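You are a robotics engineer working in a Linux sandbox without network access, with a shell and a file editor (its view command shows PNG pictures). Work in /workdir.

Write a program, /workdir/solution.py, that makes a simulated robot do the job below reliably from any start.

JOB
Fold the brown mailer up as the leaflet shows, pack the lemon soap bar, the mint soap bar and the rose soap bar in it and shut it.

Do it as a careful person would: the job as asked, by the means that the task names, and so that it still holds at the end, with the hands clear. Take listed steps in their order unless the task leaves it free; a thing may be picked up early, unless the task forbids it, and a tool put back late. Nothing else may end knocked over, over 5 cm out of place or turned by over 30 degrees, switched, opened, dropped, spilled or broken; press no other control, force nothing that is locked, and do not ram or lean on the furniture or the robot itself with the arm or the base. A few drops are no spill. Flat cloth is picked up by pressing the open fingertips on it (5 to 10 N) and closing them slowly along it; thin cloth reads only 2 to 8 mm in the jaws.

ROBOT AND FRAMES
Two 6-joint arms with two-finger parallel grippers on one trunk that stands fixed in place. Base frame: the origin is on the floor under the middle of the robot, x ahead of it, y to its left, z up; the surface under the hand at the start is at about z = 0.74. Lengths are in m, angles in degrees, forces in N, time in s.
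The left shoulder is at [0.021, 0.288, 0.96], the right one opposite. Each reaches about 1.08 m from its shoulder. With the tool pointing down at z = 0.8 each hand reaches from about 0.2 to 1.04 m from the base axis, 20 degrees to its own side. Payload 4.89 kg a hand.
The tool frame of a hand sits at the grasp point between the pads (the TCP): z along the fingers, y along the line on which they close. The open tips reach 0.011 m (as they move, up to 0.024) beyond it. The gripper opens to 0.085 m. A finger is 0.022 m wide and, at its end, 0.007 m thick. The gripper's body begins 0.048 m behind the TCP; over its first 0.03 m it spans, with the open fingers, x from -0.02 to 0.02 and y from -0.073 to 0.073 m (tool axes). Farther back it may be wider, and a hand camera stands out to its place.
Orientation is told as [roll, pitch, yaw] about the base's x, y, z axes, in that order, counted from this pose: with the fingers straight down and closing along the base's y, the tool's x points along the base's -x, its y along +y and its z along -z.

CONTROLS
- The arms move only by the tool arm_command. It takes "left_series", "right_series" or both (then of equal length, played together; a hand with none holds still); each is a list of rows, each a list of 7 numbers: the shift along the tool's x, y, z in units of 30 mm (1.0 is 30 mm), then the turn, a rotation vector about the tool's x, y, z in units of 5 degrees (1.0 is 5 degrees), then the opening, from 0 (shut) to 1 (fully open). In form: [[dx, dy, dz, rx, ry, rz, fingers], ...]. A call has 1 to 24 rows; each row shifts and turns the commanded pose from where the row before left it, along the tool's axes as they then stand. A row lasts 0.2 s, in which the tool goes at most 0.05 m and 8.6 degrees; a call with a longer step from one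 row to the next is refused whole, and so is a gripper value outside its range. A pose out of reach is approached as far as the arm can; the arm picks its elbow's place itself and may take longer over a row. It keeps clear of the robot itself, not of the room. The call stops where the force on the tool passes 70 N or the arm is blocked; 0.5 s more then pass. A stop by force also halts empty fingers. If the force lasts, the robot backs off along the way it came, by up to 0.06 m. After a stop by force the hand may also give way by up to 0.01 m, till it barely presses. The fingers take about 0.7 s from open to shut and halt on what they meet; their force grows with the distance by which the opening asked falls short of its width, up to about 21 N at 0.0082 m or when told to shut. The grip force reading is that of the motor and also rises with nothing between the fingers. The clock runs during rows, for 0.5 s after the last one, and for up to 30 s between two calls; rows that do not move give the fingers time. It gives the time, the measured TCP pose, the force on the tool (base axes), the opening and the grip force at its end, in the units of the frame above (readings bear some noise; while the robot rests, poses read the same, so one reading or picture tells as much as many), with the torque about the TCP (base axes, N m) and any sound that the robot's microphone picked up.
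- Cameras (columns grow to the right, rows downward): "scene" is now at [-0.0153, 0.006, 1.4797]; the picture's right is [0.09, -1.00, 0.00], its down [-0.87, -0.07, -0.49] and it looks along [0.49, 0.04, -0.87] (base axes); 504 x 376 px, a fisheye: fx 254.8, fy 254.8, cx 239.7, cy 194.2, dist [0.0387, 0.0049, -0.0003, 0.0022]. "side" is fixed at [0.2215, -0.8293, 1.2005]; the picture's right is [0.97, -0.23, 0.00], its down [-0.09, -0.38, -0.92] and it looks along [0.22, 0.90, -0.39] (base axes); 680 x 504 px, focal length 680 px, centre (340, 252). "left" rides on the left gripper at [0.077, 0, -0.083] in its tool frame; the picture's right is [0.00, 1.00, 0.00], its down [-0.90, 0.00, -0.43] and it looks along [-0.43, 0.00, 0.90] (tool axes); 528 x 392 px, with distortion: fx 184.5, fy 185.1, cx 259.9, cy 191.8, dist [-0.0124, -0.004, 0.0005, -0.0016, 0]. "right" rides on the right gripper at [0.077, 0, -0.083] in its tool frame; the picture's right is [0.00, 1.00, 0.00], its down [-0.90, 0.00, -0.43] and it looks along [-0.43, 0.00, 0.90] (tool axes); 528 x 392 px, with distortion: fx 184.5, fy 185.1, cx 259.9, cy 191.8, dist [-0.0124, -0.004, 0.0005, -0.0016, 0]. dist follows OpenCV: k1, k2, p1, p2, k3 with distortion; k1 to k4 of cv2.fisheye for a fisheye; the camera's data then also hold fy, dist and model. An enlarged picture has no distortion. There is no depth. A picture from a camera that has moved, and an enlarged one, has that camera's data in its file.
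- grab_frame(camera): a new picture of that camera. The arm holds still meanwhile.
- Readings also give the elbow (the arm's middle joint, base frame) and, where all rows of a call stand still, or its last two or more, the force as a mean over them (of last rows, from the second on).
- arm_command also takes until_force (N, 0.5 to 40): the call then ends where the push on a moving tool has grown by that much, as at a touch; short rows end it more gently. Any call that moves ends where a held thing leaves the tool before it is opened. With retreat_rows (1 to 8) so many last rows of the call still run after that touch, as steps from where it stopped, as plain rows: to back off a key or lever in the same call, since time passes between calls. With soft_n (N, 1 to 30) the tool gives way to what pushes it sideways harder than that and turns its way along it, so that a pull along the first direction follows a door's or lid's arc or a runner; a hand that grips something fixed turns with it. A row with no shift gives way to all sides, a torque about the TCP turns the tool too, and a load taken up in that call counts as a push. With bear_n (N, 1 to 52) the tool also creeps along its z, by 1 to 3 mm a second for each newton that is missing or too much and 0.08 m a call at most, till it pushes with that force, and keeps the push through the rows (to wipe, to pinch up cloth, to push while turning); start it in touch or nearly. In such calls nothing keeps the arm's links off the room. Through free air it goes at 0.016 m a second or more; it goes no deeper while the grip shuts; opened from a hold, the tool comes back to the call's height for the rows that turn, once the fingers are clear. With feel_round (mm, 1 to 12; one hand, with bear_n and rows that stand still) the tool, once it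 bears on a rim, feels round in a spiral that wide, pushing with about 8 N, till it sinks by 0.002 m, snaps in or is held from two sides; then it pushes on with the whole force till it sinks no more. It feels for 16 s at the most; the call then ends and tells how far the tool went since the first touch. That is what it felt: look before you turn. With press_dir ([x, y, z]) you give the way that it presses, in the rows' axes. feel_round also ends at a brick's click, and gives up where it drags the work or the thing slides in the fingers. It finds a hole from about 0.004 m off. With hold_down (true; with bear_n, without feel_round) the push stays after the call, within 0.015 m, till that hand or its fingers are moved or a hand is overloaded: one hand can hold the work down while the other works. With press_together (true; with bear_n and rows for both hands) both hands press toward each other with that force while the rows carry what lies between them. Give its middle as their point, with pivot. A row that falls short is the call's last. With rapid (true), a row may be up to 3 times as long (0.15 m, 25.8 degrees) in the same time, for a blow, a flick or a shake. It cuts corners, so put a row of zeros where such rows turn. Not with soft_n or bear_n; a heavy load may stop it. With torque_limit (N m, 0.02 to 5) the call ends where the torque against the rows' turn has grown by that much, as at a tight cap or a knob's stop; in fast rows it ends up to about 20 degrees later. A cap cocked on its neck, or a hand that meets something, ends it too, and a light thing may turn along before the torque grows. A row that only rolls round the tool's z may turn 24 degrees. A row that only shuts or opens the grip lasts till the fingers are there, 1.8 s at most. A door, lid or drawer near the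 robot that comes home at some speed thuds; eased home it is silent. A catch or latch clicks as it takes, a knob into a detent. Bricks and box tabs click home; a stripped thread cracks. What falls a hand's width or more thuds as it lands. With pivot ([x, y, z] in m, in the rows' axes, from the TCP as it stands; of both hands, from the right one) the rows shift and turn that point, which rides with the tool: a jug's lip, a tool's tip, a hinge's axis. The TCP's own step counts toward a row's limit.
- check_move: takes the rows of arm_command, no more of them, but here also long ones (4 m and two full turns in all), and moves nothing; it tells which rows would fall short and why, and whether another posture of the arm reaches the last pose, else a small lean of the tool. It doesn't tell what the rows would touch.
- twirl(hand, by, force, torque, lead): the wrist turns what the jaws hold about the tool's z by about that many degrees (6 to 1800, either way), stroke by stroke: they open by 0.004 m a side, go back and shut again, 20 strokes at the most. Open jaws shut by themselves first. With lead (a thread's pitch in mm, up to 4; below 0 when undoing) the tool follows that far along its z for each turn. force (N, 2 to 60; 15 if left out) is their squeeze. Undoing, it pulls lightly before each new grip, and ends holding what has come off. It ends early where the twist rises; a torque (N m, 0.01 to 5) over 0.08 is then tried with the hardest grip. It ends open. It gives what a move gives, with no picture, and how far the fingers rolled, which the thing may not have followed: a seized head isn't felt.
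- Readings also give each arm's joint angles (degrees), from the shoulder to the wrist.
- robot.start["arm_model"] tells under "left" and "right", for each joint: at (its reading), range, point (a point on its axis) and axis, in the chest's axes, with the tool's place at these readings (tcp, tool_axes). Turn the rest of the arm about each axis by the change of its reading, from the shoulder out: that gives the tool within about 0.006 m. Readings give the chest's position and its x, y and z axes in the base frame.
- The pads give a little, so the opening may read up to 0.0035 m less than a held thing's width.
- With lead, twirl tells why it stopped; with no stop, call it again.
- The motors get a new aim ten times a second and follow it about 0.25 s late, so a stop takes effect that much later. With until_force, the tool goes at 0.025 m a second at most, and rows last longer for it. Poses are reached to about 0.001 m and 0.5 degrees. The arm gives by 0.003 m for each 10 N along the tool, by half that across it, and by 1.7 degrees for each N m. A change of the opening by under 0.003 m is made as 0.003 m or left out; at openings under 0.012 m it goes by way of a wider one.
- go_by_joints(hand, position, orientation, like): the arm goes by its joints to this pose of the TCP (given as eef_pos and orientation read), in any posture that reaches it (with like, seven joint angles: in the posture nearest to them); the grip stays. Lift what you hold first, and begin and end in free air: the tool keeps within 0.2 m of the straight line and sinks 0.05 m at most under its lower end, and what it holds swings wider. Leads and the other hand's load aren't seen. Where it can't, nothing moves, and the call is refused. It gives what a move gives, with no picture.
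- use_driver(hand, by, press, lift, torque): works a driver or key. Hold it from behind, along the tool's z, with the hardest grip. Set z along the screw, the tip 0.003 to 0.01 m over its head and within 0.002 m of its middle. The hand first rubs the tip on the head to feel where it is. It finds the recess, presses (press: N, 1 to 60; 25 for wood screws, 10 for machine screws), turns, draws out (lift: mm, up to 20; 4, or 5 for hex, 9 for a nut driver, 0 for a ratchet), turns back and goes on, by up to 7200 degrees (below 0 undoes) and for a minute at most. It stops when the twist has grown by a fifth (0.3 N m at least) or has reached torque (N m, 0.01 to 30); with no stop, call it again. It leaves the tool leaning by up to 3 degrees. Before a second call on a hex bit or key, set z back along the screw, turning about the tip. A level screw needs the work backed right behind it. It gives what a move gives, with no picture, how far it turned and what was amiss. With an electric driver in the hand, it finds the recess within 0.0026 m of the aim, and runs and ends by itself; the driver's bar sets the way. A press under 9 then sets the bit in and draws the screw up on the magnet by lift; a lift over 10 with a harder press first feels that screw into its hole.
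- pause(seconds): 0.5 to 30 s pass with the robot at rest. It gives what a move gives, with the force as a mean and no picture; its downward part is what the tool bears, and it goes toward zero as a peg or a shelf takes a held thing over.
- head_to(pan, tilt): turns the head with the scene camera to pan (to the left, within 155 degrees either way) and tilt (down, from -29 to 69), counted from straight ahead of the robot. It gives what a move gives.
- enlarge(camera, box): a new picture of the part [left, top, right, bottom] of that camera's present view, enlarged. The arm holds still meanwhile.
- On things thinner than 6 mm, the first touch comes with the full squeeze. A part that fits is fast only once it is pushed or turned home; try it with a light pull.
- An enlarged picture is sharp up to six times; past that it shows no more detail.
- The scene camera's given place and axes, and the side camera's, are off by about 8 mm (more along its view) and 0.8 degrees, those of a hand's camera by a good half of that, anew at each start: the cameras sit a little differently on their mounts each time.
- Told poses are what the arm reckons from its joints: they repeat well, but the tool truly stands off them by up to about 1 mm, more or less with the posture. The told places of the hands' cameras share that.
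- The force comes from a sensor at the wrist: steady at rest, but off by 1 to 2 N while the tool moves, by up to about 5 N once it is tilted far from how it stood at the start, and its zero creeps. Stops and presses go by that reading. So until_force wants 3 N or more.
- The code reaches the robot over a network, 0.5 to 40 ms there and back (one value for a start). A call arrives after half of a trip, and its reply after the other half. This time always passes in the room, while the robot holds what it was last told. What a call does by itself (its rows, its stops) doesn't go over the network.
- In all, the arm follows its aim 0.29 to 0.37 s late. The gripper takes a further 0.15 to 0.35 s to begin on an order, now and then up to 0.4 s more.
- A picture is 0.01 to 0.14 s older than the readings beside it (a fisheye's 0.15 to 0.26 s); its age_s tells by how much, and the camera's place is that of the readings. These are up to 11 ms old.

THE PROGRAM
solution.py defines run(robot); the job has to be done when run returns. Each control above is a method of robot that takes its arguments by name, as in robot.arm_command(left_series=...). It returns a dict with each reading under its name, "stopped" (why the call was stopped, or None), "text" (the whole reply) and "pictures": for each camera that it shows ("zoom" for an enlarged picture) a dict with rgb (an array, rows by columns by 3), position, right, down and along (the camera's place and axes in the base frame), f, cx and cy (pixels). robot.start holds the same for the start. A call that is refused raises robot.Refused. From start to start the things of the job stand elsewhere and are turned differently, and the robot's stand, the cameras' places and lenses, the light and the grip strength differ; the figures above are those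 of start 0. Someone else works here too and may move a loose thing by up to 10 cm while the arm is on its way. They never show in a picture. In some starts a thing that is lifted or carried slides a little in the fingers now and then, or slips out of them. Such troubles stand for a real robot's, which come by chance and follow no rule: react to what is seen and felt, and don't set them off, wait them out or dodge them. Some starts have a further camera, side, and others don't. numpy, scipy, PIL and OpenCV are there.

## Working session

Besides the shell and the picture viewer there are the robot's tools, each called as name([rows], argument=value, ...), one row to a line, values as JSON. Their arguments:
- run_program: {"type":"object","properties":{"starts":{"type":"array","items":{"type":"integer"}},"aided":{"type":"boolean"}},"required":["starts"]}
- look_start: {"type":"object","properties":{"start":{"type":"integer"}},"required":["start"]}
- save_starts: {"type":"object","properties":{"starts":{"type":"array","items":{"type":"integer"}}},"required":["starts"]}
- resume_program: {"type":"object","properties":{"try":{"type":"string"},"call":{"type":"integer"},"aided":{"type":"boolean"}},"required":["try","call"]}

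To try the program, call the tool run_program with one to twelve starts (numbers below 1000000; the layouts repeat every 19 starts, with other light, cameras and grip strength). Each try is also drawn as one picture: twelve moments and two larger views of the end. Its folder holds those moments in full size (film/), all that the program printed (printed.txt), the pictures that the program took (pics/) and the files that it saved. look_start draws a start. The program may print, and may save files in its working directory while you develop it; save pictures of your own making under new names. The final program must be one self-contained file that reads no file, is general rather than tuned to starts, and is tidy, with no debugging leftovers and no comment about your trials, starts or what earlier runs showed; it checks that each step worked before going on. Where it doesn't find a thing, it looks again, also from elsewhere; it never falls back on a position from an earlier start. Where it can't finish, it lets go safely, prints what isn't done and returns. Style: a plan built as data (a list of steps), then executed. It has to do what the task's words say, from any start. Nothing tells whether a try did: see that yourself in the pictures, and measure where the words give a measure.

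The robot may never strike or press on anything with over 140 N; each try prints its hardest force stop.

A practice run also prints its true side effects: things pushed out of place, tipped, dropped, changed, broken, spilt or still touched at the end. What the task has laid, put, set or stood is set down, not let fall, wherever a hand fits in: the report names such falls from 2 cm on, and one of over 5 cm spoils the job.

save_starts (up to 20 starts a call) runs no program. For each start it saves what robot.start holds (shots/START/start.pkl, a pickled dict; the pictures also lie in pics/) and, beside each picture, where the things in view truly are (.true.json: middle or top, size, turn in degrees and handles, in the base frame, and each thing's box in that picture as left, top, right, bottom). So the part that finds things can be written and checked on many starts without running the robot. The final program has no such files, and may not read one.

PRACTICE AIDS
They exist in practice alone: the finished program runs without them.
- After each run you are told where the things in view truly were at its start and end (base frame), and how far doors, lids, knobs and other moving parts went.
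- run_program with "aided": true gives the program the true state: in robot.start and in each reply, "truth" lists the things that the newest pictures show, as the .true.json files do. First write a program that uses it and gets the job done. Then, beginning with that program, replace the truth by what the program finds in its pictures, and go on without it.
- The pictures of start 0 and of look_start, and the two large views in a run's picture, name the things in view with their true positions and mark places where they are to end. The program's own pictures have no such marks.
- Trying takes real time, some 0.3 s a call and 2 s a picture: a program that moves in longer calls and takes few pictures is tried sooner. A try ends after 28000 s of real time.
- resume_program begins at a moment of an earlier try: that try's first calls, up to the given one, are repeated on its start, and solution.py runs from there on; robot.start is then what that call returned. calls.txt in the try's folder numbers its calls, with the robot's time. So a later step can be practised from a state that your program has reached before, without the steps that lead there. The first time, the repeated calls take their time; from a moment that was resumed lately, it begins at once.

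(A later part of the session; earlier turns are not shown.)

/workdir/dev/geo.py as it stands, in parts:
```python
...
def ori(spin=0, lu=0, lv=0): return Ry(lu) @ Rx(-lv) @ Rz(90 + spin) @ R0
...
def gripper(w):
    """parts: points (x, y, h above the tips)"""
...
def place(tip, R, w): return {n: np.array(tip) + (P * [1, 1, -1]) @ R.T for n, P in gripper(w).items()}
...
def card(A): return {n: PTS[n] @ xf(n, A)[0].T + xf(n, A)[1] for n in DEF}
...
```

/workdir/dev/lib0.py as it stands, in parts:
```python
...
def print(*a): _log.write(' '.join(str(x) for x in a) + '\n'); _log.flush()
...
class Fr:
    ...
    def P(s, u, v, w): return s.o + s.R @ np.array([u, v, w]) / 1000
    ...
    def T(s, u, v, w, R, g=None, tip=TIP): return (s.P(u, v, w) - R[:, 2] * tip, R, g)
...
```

run_program(starts=[3], aided=true)

```text
start 3: the program ran to its end; ended at 166 s after 38 calls; force stops 0; side effects: parcel is still touched; picture: runs/028_start3/film.png
truly, at the start (base frame, m): brown mailer middle [0.451, -0.13, 0.741], turned -90.0 degrees; lemon soap bar middle [0.67, 0.091, 0.748], turned -22.0 degrees; brown mailer inside top [0.455, -0.13, 0.743], turned -90.0 degrees; mint soap bar middle [0.567, -0.361, 0.748], turned -87.0 degrees; rose soap bar middle [0.735, -0.271, 0.748], turned 158.0 degrees; filter housing middle [0.575, -0.453, 0.789], turned -90.0 degrees; filter housing middle [0.485, -0.453, 0.789], turned -90.0 degrees; mineral cartridge middle [0.58, -0.535, 0.783], turned -90.0 degrees; carbon cartridge middle [0.5, -0.535, 0.783], turned -90.0 degrees; filter housing middle [0.665, -0.453, 0.789], turned -90.0 degrees; silt cartridge middle [0.66, -0.535, 0.783], turned -90.0 degrees; brown mailer left back ear middle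 [0.532, -0.017, 0.741], turned to 0.0 degrees (shut 90.0, open 0.0); brown mailer left lid wing middle [0.614, -0.024, 0.741], turned to 0.0 degrees (shut 90.0, open 0.0); housing seal middle [0.433, -0.652, 0.755], turned -90.0 degrees; brown mailer right inner wall middle [0.452, -0.324, 0.741], turned to -0.0 degrees (shut 90.0, open 0.0); brown mailer left wall top middle [0.45, 0.03, 0.741], turned to -0.0 degrees (shut 90.0, open 0.0)
truly, at the end (base frame, m): brown mailer middle [0.455, -0.13, 0.741], turned -90.0 degrees; lemon soap bar middle [0.67, 0.091, 0.748], turned -22.0 degrees; brown mailer inside top [0.459, -0.13, 0.743], turned -90.0 degrees; mint soap bar middle [0.567, -0.361, 0.748], turned -87.0 degrees; rose soap bar middle [0.735, -0.271, 0.748], turned 158.0 degrees; brown mailer back wall middle [0.538, -0.13, 0.741], turned to 0.1 degrees (shut 90.0, open 0.0); brown mailer front wall middle [0.4, -0.13, 0.772], turned to 82.8 degrees (shut 90.0, open 0.0); brown mailer left front ear middle [0.4, -0.018, 0.771], turned to -0.8 degrees (shut 90.0, open 0.0); brown mailer left back ear middle [0.537, -0.018, 0.742], turned to 0.1 degrees (shut 90.0, open 0.0); brown mailer left outer wall middle [0.455, -0.005, 0.742], turned to 0.1 degrees (shut 90.0, open 0.0); brown mailer right back ear middle [0.537, -0.243, 0.742], turned to 0.1 degrees (shut 90.0, open 0.0); brown mailer lid middle [0.62, -0.13, 0.742], turned to -0.1 degrees (shut 90.0, open 0.0); brown mailer right outer wall middle [0.455, -0.255, 0.742], turned to 0.1 degrees (shut 90.0, open 0.0); brown mailer right front ear middle [0.4, -0.243, 0.771], turned to -0.8 degrees (shut 90.0, open 0.0); brown mailer left wall top middle [0.455, 0.03, 0.742], turned to -0.0 degrees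 (shut 90.0, open 0.0); brown mailer left lid wing middle [0.62, -0.025, 0.742], turned to -0.0 degrees (shut 90.0, open 0.0)
truly, parts that move: brown mailer left back ear turns from 90 (shut) to 0 (open) degrees: 0 at the start, 0 to 0.1 on the way, 0.1 at the end; brown mailer left lid wing turns from 90 (shut) to 0 (open) degrees: 0 at the start, 0 to 0 on the way, -0 at the end; brown mailer right inner wall turns from 90 (shut) to 0 (open) degrees: -0 at the start, -0 to -0 on the way, -0 at the end; brown mailer left wall top turns from 90 (shut) to 0 (open) degrees: -0 at the start, -0 to -0 on the way, -0 at the end; brown mailer back wall turns from 90 (shut) to 0 (open) degrees: 0.1 at the start, 0.1 to 0.1 on the way, 0.1 at the end; brown mailer front wall turns from 90 (shut) to 0 (open) degrees: -0 at the start, -0 to 139 on the way, 82.8 at the end; brown mailer left front ear turns from 90 (shut) to 0 (open) degrees: 0 at the start, -8.6 to 0 on the way, -0.8 at the end; brown mailer left outer wall turns from 90 (shut) to 0 (open) degrees: 0 at the start, 0 to 0.1 on the way, 0.1 at the end
```

```bash
cd /workdir; dev/l
```

```text
runs/028_start3
edge pre 4.0 | l -28.1,-125.2,1.1 F -1.3,-9.2,2.9 | M451,-130,741/-90/t0
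f5 6.6 pre 6.6 lifted | l -28.5,-113.9,33.3 F -2.2,-13.3,2.1 | FW=30 M454,-130,741/-90/t0
   L now 61.2
off | FW=11 M454,-130,741/-90/t0
from 138.2 dwell [5] | l -27.9,-26.1,32.7 F -5.5,-10.7,8.3 | FW=139 LFE=-8 M454,-130,741/-90/t0 RFE=-8
   rest 80.3
from 138.7 dwell [10] | l -28.1,-26.3,32.2 F -5.6,-9.6,8.2 | FW=139 LFE=-8 M454,-130,741/-90/t0 RFE=-8
   rest 82.6
from 138.8 dwell [30] | l -28.2,-25.7,32.2 F -4.1,-8.9,8.7 | FW=139 LFE=-8 M455,-130,741/-90/t0 RFE=-8
   rest 82.6
from 138.6 dwell [30, 30] | l -27.9,-26.0,31.3 F -4.1,-9.1,6.4 | FW=139 LFE=-9 M455,-130,741/-90/t0 RFE=-9
   rest 82.8
   rest 82.8
   rest 82.8
later 82.8
out to 82.8 rest 82.6
out to 74.9 rest 74.7
out to 67.1 rest 67.0
in to 85.2 rest 82.8
in to 89.3 rest 82.8
in to 100.6 rest 82.9
38 166.1 s arm_command
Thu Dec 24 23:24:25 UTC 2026
```

```bash
cd /workdir; cat > /tmp/t.py <<'E'
import sys; sys.path.insert(0, 'dev')
from geo import *
from scipy.optimize import minimize
def opt(A, work, name, starts):
    C = card(A); T = cKDTree(np.vstack([P for n, P in C.items() if n not in ('base', 'LOW', 'LIW', 'LWT', 'ROW', 'RIW', 'RWT') or A.get(n, 0) > 0]))
    Wk = cKDTree(np.vstack([P[::2] for w in work for P in place(*w).values()]))
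    G0 = np.vstack([P[::2] for P in gripper(0).values()]) * [1, 1, -1]; G0 = G0[G0[:, 2] > -190]
    def ev(x):
        Q = np.array([x[0], x[1], 3]) + G0 @ ori(*x[2:]).T
        return T.query(Q, distance_upper_bound=30)[0].min() - 1.35, Wk.query(Q, distance_upper_bound=40)[0].min()
    def f(x):
        a, b = ev(x); return -min(a, b * .7, 20) + .02 * max(0, np.hypot(x[3], x[4]) - 25) + .1 * max(0, -x[0] - 50)
    for x0 in starts:
        r = minimize(f, x0, method='Nelder-Mead', options=dict(initial_simplex=np.array([x0] + [np.array(x0) + d for d in np.diag([10, 8, 15, 6, 5])]), maxfev=150))
        print(name, np.round(r.x), np.round(ev(r.x), 1))
work = [((54, -15, 92), ori(0), 0), ((82, -15, 64), ori(0), 0), ((78, -15, 58), ori(0), 58)]
S = [(-20, 0, 0, -20, -5), (-20, 0, -40, -22, -8), (-20, 0, 40, -22, -8), (-20, 5, -90, -22, -12)]
opt(dict(BW=89, FW=89, LBE=95, LFE=95), work, 'folded', S)
opt(dict(BW=89, FW=89), work + [((75, -15, 45), ori(0), 44), ((64, 28, 14), ori(0, 12, -15), 0), ((64, -28, 14), ori(0, 12, 5), 0)], 'open', S[:3])
E
python3 /tmp/t.py
```

```text
folded [-23.   1.  -1. -13.  -5.] [3.9 5.5]
folded [-21.   1. -37. -14.  -7.] [ 9.3 13.3]
folded [-14.  -2.  30. -14.  -5.] [6.  8.6]
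folded [-21.   6. -88. -17. -10.] [ 0.6 14.8]
open [-59.  10.  -3. -10. -18.] [19.  32.9]
open [-50.   3.  -5. -18. -14.] [17.4 37.4]
open [-50.   9.  41.  -2. -10.] [ 7.5 11. ]
```

```bash
cd /workdir; ls; ls dev; cat dev/lib0.py; cat dev/lib1.py
```

```text
dev
pics
runs
shots
solution.py
start0
cam.py
e1.py
e10.py
e11.py
e12.py
e13.py
e14.py
e2.py
e3.py
e4.py
e5.py
e6.py
e7.py
e8.py
e9.py
geo.py
l
lay.py
lib0.py
lib1.py
m
mont.py
import numpy as np, cv2, json, time
from scipy.spatial.transform import Rotation as Rot
np.set_printoptions(precision=4, suppress=True, linewidth=200)
R0 = np.diag([-1., 1., -1.])
def rpy(r, p, y): return Rot.from_euler('xyz', [r, p, y], degrees=True).as_matrix() @ R0
def to_rpy(R): return Rot.from_matrix(R @ R0).as_euler('xyz', degrees=True)
def unit(v): v = np.asarray(v, float); return v / np.linalg.norm(v)
def Rax(ax, d): return Rot.from_rotvec(unit(ax) * np.radians(d)).as_matrix()
def Rz(d): return Rax([0,0,1], d)
def Rx(d): return Rax([1,0,0], d)
def Ry(d): return Rax([0,1,0], d)
H = ('left', 'right')
_log = open('log.txt', 'w')
def print(*a): _log.write(' '.join(str(x) for x in a) + '\n'); _log.flush()
class Bot:
    def __init__(s, robot):
        s.r = robot; s.last = robot.start
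        s.cmd = {h: s.meas(h) for h in H}
        s.g = {h: min(1., max(0., s.last[h + '_grip_width'] / .085)) for h in H}
        for h in H:
            if s.g[h] < .03: s.g[h] = 0.
    def meas(s, h): return np.array(s.last[h + '_eef_pos']), rpy(*s.last[h + '_orientation'])
    def F(s, h): return np.array(s.last[h + '_force'])
    def rows(s, h, way, v, w):
        p, R = s.cmd[h]; g = s.g[h]; out = []
        for q in way:
            p1, R1 = q[0], q[1]; g1 = q[2] if len(q) > 2 and q[2] is not None else g
            rv = Rot.from_matrix(R.T @ R1).as_rotvec()
            n = max(1, int(np.ceil(max(np.linalg.norm(p1 - p) / v, np.degrees(np.linalg.norm(rv)) / w) - 1e-6)))
            for i in range(1, n + 1):
                out.append((p + (p1 - p) * i / n, R @ Rot.from_rotvec(rv * i / n).as_matrix(), g + (g1 - g) * i / n))
            p, R, g = p1, R1, g1
        return out
    def go(s, left=None, right=None, v=.04, w=8., **kw):
        tr = {h: s.rows(h, way, v, w) for h, way in (('left', left), ('right', right)) if way}
        n = max(len(t) for t in tr.values())
        for h in tr: tr[h] += [tr[h][-1]] * (n - len(tr[h]))
        for a in range(0, n, 24):
            args = {}
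            for h, t in tr.items():
                p, R = s.cmd[h]; rows = []
                for p1, R1, g in t[a:a + 24]:
                    rows.append([*map(float, R.T @ (p1 - p) / .03), *map(float, Rot.from_matrix(R.T @ R1).as_rotvec(degrees=True) / 5), float(np.clip(g,0,1))])
                    p, R = p1, R1
                args[h + '_series'] = rows; s.cmd[h] = (p, R); s.g[h] = g
            s.last = s.r.arm_command(**args, **kw)
            if s.last['stopped']:
                print('STOPPED', s.last['stopped'][:110])
                raise RuntimeError('stop')
            bad = [h for h in tr if np.linalg.norm(s.meas(h)[0] - s.cmd[h][0]) > .004 + np.linalg.norm(s.F(h)) * .0005]
            if bad:
                print('SHORT', bad, [np.round((s.meas(h)[0] - s.cmd[h][0]) * 1000) for h in bad], [l for l in s.last['text'].split('\n') if not l.startswith(('left_', 'right_', 'clock', 'chest', 'head', 'truth')) and len(l) < 600][:3])
                for h in bad: s.cmd[h] = s.meas(h)
                raise RuntimeError('short')
        return s.last
    def show(s, tag=''):
        for h in H:
            p, R = s.meas(h)
            print(tag, h, 'p', p, 'err', (p - s.cmd[h][0]) * 1000, 'aerr %.1f' % np.degrees(Rot.from_matrix(R.T @ s.cmd[h][1]).magnitude()), 'F', s.F(h), 'w', s.last[h + '_grip_width'])
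TIP = .024
class Fr:
    """mailer frame; u right, v to the lid, w up, mm"""
    def __init__(s, x, y, yaw): s.o = np.array([x, y, .74]); s.R = Rz(yaw); s.yaw = yaw
    def P(s, u, v, w): return s.o + s.R @ np.array([u, v, w]) / 1000
    def inv(s, p): return s.R.T @ (np.asarray(p) - s.o) * 1000
    def ori(s, spin=0, lu=0, lv=0):
        """spin 0: camera toward -v. lu/lv: the body leans toward +u/+v"""
        return s.R @ Ry(lu) @ Rx(-lv) @ Rz(90 + spin) @ R0
    def T(s, u, v, w, R, g=None, tip=TIP): return (s.P(u, v, w) - R[:, 2] * tip, R, g)
def frame(rep):
    m = [t for t in rep['truth'] if t['name'] == 'brown mailer'][0]
    return Fr(m['centre'][0], m['centre'][1], m['yaw'])
def angles(rep):
    out = []
    for t in rep['truth']:
        if t['name'] == 'brown mailer': out.append('M%s/%s/t%s' % (t['centre'], t['yaw'], t['tilt']))
        elif 'now' in t and 'mailer' in t['name'] and abs(t['now']) > .25:
            out.append(''.join(w[0] for w in t['name'].split()[2:]).upper() + '=%g' % t['now'])
    return ' '.join(out)
def st(b, M, tag, hs=H):
    s = tag
    for h in hs:
        p, R = b.meas(h)
        s += ' | %s tip %s F %s' % (h[0], np.round(M.inv(p + R[:, 2] * TIP), 1), np.round(M.R.T @ b.F(h), 1))
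    print(s, '|', angles(b.last), '|', [l for l in b.last['text'].split('\n') if 'sound' in l.lower() or 'heard' in l.lower()] or '')
def cs(a): return np.cos(np.radians(a)), np.sin(np.radians(a))
class Flap:
    """flat flap: hinge point h(u,v), outward d, length L"""
    def __init__(s, M, h, d, L, R): s.M, s.h, s.d, s.L, s.R = M, np.array(h, float), np.array(d, float), L, R
    def at(s, r, w): return s.M.T(*(s.h + s.d * (r + 11)), w, s.R, 0.)
    def edge(s, a, pre): c, n = cs(a); return s.at((s.L - pre) * c, (s.L - pre) * n - a / 30)
    def face(s, a, h=14):
        c, n = cs(a)
        if a <= 90: return s.at(s.L * c + 1.35 * n, max(2, s.L * n - h))
        return s.at((s.L - h) * c + 1.35 * n, 1.35 + (s.L - h) * n - 1.35 * c)
def hold(M, u, v, R, deep=-6): return [M.T(u, v, 40, R, 0.), M.T(u, v, 9, R), M.T(u, v, 3, R), M.T(u, v, deep, R)]
def lift(b, M, hand, f, pre):
    b.go(**{hand: [f.at(f.L + 5, 30), f.at(f.L + 5, 6), f.at(f.L + 5, 0), f.at(f.L, 0), f.at(f.L - pre, 0)]}); st(b, M, 'edge', [hand])
    b.go(**{hand: [f.edge(a, pre) for a in (3, 8, 15, 25, 35, 45, 55, 62)]}); st(b, M, 'a62', [hand])
    b.go(**{hand: [f.edge(48, pre * .7), f.edge(35, pre / 3), f.edge(30, -6), f.at(f.L + 3, 8)] + [f.face(a) for a in range(30, 91, 12)]}); st(b, M, 'a90', [hand])
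def cyc(b, M, hand, f, a1, dwell=0):
    b.go(**{hand: [f.face(a) for a in list(np.arange(90, a1, 15)) + [a1]]}); st(b, M, 'push %d' % a1, [hand])
    if dwell: b.last = b.r.pause(seconds=dwell); st(b, M, 'dwell', [hand])
    b.go(**{hand: [f.face(a) for a in np.arange(a1 - 15, 55, -20)]}); st(b, M, '   back', [])
def tiplen(w): return (24 - 56.9 + np.sqrt(57.15 ** 2 - (w / 2 - 5.4) ** 2)) / 1000
def G(M, u, v, w, R, width=0.): return M.T(u, v, w, R, width / 85, tiplen(width))
PIV = {'left outer wall': (-93, 0), 'right outer wall': (93, 0), 'back wall': (0, 51.7), 'front wall': (0, -51.7)}
CEN = {'left lid wing': (-105.5, 164.2), 'right lid wing': (105.5, 164.2), 'left back ear': (-112.7, 81.5), 'right back ear': (112.7, 81.5), 'left front ear': (-112.7, -81.5), 'right front ear': (112.7, -81.5),
       'left inner wall': (-193.8, 0), 'right inner wall': (193.8, 0), 'left wall top': (-159.7, 0), 'right wall top': (159.7, 0), 'left outer wall': (-124.7, 0), 'right outer wall': (124.7, 0), 'tuck flap': (0, 242.3), 'lid': (0, 164.4), 'back wall': (0, 83.2), 'front wall': (0, -82.5)}
def frame(rep):
    A, B = [], []
    for t in rep['truth']:
        n = t['name'][13:]
        if t['name'] == 'brown mailer': A.append((0, 0)); B.append(t['centre'][:2]); yaw0 = t['yaw']
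        if t['name'].startswith('brown mailer '):
            if n in PIV: A.append(PIV[n]); B.append(t['pivot'][:2])
            if n in CEN and t['centre'][2] < .7435: A.append(CEN[n]); B.append(t['centre'][:2])
    A = np.array(A) / 1000; B = np.array(B); a, b_ = A - A.mean(0), B - B.mean(0)
    yaw = np.degrees(np.arctan2((a[:, 0] * b_[:, 1] - a[:, 1] * b_[:, 0]).sum(), (a * b_).sum())) if len(A) > 2 else yaw0
    o = B.mean(0) - Rz(yaw)[:2, :2] @ A.mean(0)
    return Fr(o[0], o[1], yaw)
def snap(b, box=(170, 150, 510, 480), cam='side'):
    b.last = b.r.enlarge(camera=cam, box=list(box)); print('   snap', angles(b.last))
def wait(b, M, s, tag='dwell', hs=H): b.last = b.r.pause(seconds=s); st(b, M, tag, hs)
def ang(b, name):
    for t in b.last['truth']:
        if t['name'] == 'brown mailer ' + name: return t['now']
def snap(b, box=(170, 150, 510, 480), cam='side'):
    print('   snap', angles(b.r.enlarge(camera=cam, box=list(box))))
class Panel:
    """panel hinged at h (u,v), reaching L along d, worked by a closed finger whose face is half from its middle"""
    def __init__(s, b, M, hand, h, d, L, R, half): s.b, s.M, s.hand, s.h, s.d, s.L, s.R, s.half = b, M, hand, np.array(h, float), np.array(d, float), L, R, half
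    def at(s, r, w, R=None):
        R = s.R if R is None else R
        z = s.M.R.T @ R[:, 2]; sn = z[:2] @ s.d; c = np.sqrt(1 - sn * sn)
        return s.M.T(*(s.h + s.d * (r + s.half * c)), w + s.half * sn, R, 0.)
    def go(s, way, **kw): return s.b.go(**{s.hand: way}, **kw)
    def push(s): return float((s.M.R.T @ s.b.F(s.hand))[:2] @ s.d)
    def lift(s, Ft=10, top=50):
        L = s.L; at = s.at; r = L - 3
        s.go([at(L + 5, 25), at(L + 5, 7), at(L + 4, 3), at(L + 2, 1.5), at(L + 1, .7), at(L, 0), at(L - 1, -.2), at(L - 2, -.3), at(r, -.3)])
        for i in range(4):
            if abs(s.push() - Ft) < 1.5: break
            r -= np.clip((Ft - s.push()) / 2.2, -3, 3.5); s.go([at(r, -.3)])
        st(s.b, s.M, 'edge pre %.1f' % (L - r), [s.hand])
        s.go([at((r + a / 40) * cs(a)[0], (r + a / 40) * cs(a)[1]) for a in [3, 8] + list(np.linspace(15, top, 4))])
        st(s.b, s.M, 'lifted', [s.hand]); s.r = r
    def off(s, top=50):
        s.go([s.at((s.r + 2) * cs(top - 12)[0], (s.r + 2) * cs(top - 12)[1]), s.at((s.L + 2) * cs(top - 24)[0], (s.L + 2) * cs(top - 24)[1]), s.at(s.L + 6, s.L * cs(top - 28)[1]), s.at(s.L + 5, 5)])
    def face(s, a, h=14):
        c, n = cs(a)
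        if a <= 90: return s.at(s.L * c + 1.35 * n, max(4, s.L * n - h))
        return s.at((s.L - h) * c + 1.35 * n, 1.35 + (s.L - h) * n - 1.35 * c)

def _lift(s, Ft=13, top=36):
    L = s.L; at = s.at; r = L - 4
    s.go([at(L + 5, 25), at(L + 5, 7), at(L + 4, 3), at(L + 2, 1.5), at(L + 1, .8), at(L, .3), at(L - 1, 0), at(L - 2.5, 0), at(r, 0)])
    def edge(): return s.push() - .7 * max(0, s.b.F(s.hand)[2] - 1)
    for i in range(4):
        if Ft * .6 < edge() < Ft * 1.2: break
        r -= np.clip((Ft * .85 - edge()) / 2.2, -3, 3.5); s.go([at(r, 0)])
    st(s.b, s.M, 'edge pre %.1f' % (L - r), [s.hand])
    s.go([at(r * cs(a)[0], r * cs(a)[1]) for a in (2, 5)]); f5 = s.push()
    r -= np.clip((Ft - f5) / 2.5, -2, 3)
    s.go([at(r * cs(a)[0], r * cs(a)[1]) for a in [6] + list(np.linspace(13, top, 4))])
    st(s.b, s.M, 'f5 %.1f pre %.1f lifted' % (f5, L - r), [s.hand]); s.r = r
    s.L = r + Ft / 2.6; print('   L now %.1f' % s.L)
def _off(s, top=36):
    s.go([s.at((s.r + 1) * cs(top - 10)[0], (s.r + 1) * cs(top - 10)[1]), s.at((s.r + 3) * cs(top - 20)[0], (s.r + 3) * cs(top - 20)[1]), s.at(s.L + 4, s.L * cs(top - 24)[1]), s.at(s.L + 4, 3.5)])
def _face(s, a, h=14):
    c, n = cs(a)
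    if a <= 90: return s.at(s.L * c + 1.35 * n - np.interp(a, [45, 70], [2, 0]), max(3, s.L * n - np.interp(a, [55, 90], [7, h])))
    return s.at((s.L - h) * c + 1.35 * n, 1.35 + (s.L - h) * n - 1.35 * c)
Panel.lift, Panel.off, Panel.face = _lift, _off, _face
def HW(s): return ('right', 'left') if s > 0 else ('left', 'right')
def press(M, u, v, R, deep, w0=30): return [M.T(u, v, w0, R, 0.), M.T(u, v, 12, R), M.T(u, v, 8, R), M.T(u, v, 5.5, R), M.T(u, v, 3, R), M.T(u, v, 0, R), M.T(u, v, deep, R)]
def O(M, s, spin=0, lu=0, lv=0): return M.ori(spin * s, lu * s, lv)
def up(p, d): return (p[0] - p[1][:, 2] * d / 1000, *p[1:])
def base_hold(b, M, s, extra=None):
    W, Hh = HW(s); R = O(M, s, -90, -21, -4)
    b.go(**{Hh: [M.T(-s * 110, -25, 120, R, 0.), M.T(-s * 45, -5, 95, R, 0.)] + press(M, -s * 23, 0, R, -6), **(extra or {})}); st(b, M, 'hold', [Hh])
def base_free(b, M, s):
    W, Hh = HW(s); R = O(M, s, -90, -21, -4)
    b.go(**{Hh: [M.T(-s * 23, 0, 12, R), M.T(-s * 45, -5, 95, R), M.T(-s * 170, -25, 120, O(M, s, -90, -5))]})
def angles(rep, only=None):
    out = []
    for t in rep['truth']:
        if t['name'] == 'brown mailer': out.append('M%d,%d,%d/%g/t%s' % (*np.round(np.array(t['centre']) * 1000), t['yaw'], t['tilt']))
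        elif 'now' in t and 'mailer' in t['name'] and abs(t['now']) > 1.45:
            out.append(''.join(w[0] for w in t['name'].split()[2:]).upper() + '=%.0f' % t['now'])
    return ' '.join(sorted(out))
def st(b, M, tag, hs=H):
    s = tag
    for h in hs:
        p, R = b.meas(h); w = b.last[h + '_grip_width'] * 1000
        s += ' | %s %.1f,%.1f,%.1f F %.1f,%.1f,%.1f' % (h[0], *M.inv(p + R[:, 2] * tiplen(w)), *(M.R.T @ b.F(h))) + (' w%.1f' % w if w > 1 else '')
    print(s, '|', angles(b.last), *[l[:120] for l in b.last['text'].split('\n') if 'sound' in l.lower() or 'heard' in l.lower() or 'click' in l.lower()])
STD = {'stopped', 'text', 'clock', 'pictures', 'truth', 'arm_model', 'chest position', 'chest axes', 'head pan, tilt'}
_st = st
def st(b, M, tag, hs=H):
    _st(b, M, tag, hs)
    x = {k: v for k, v in b.last.items() if k not in STD and not k.startswith(H)}
    if x: print('   EXTRA', x)
def K(M, s, k): return G(M, s * k[0], k[1], k[2], O(M, s, *k[4:]), k[3])
def hold(M, u, v, R, deep=-6): return [M.T(u, v, 40, R, 0.), M.T(u, v, 9, R), M.T(u, v, 5.5, R), M.T(u, v, 2, R), M.T(u, v, deep, R)]
```

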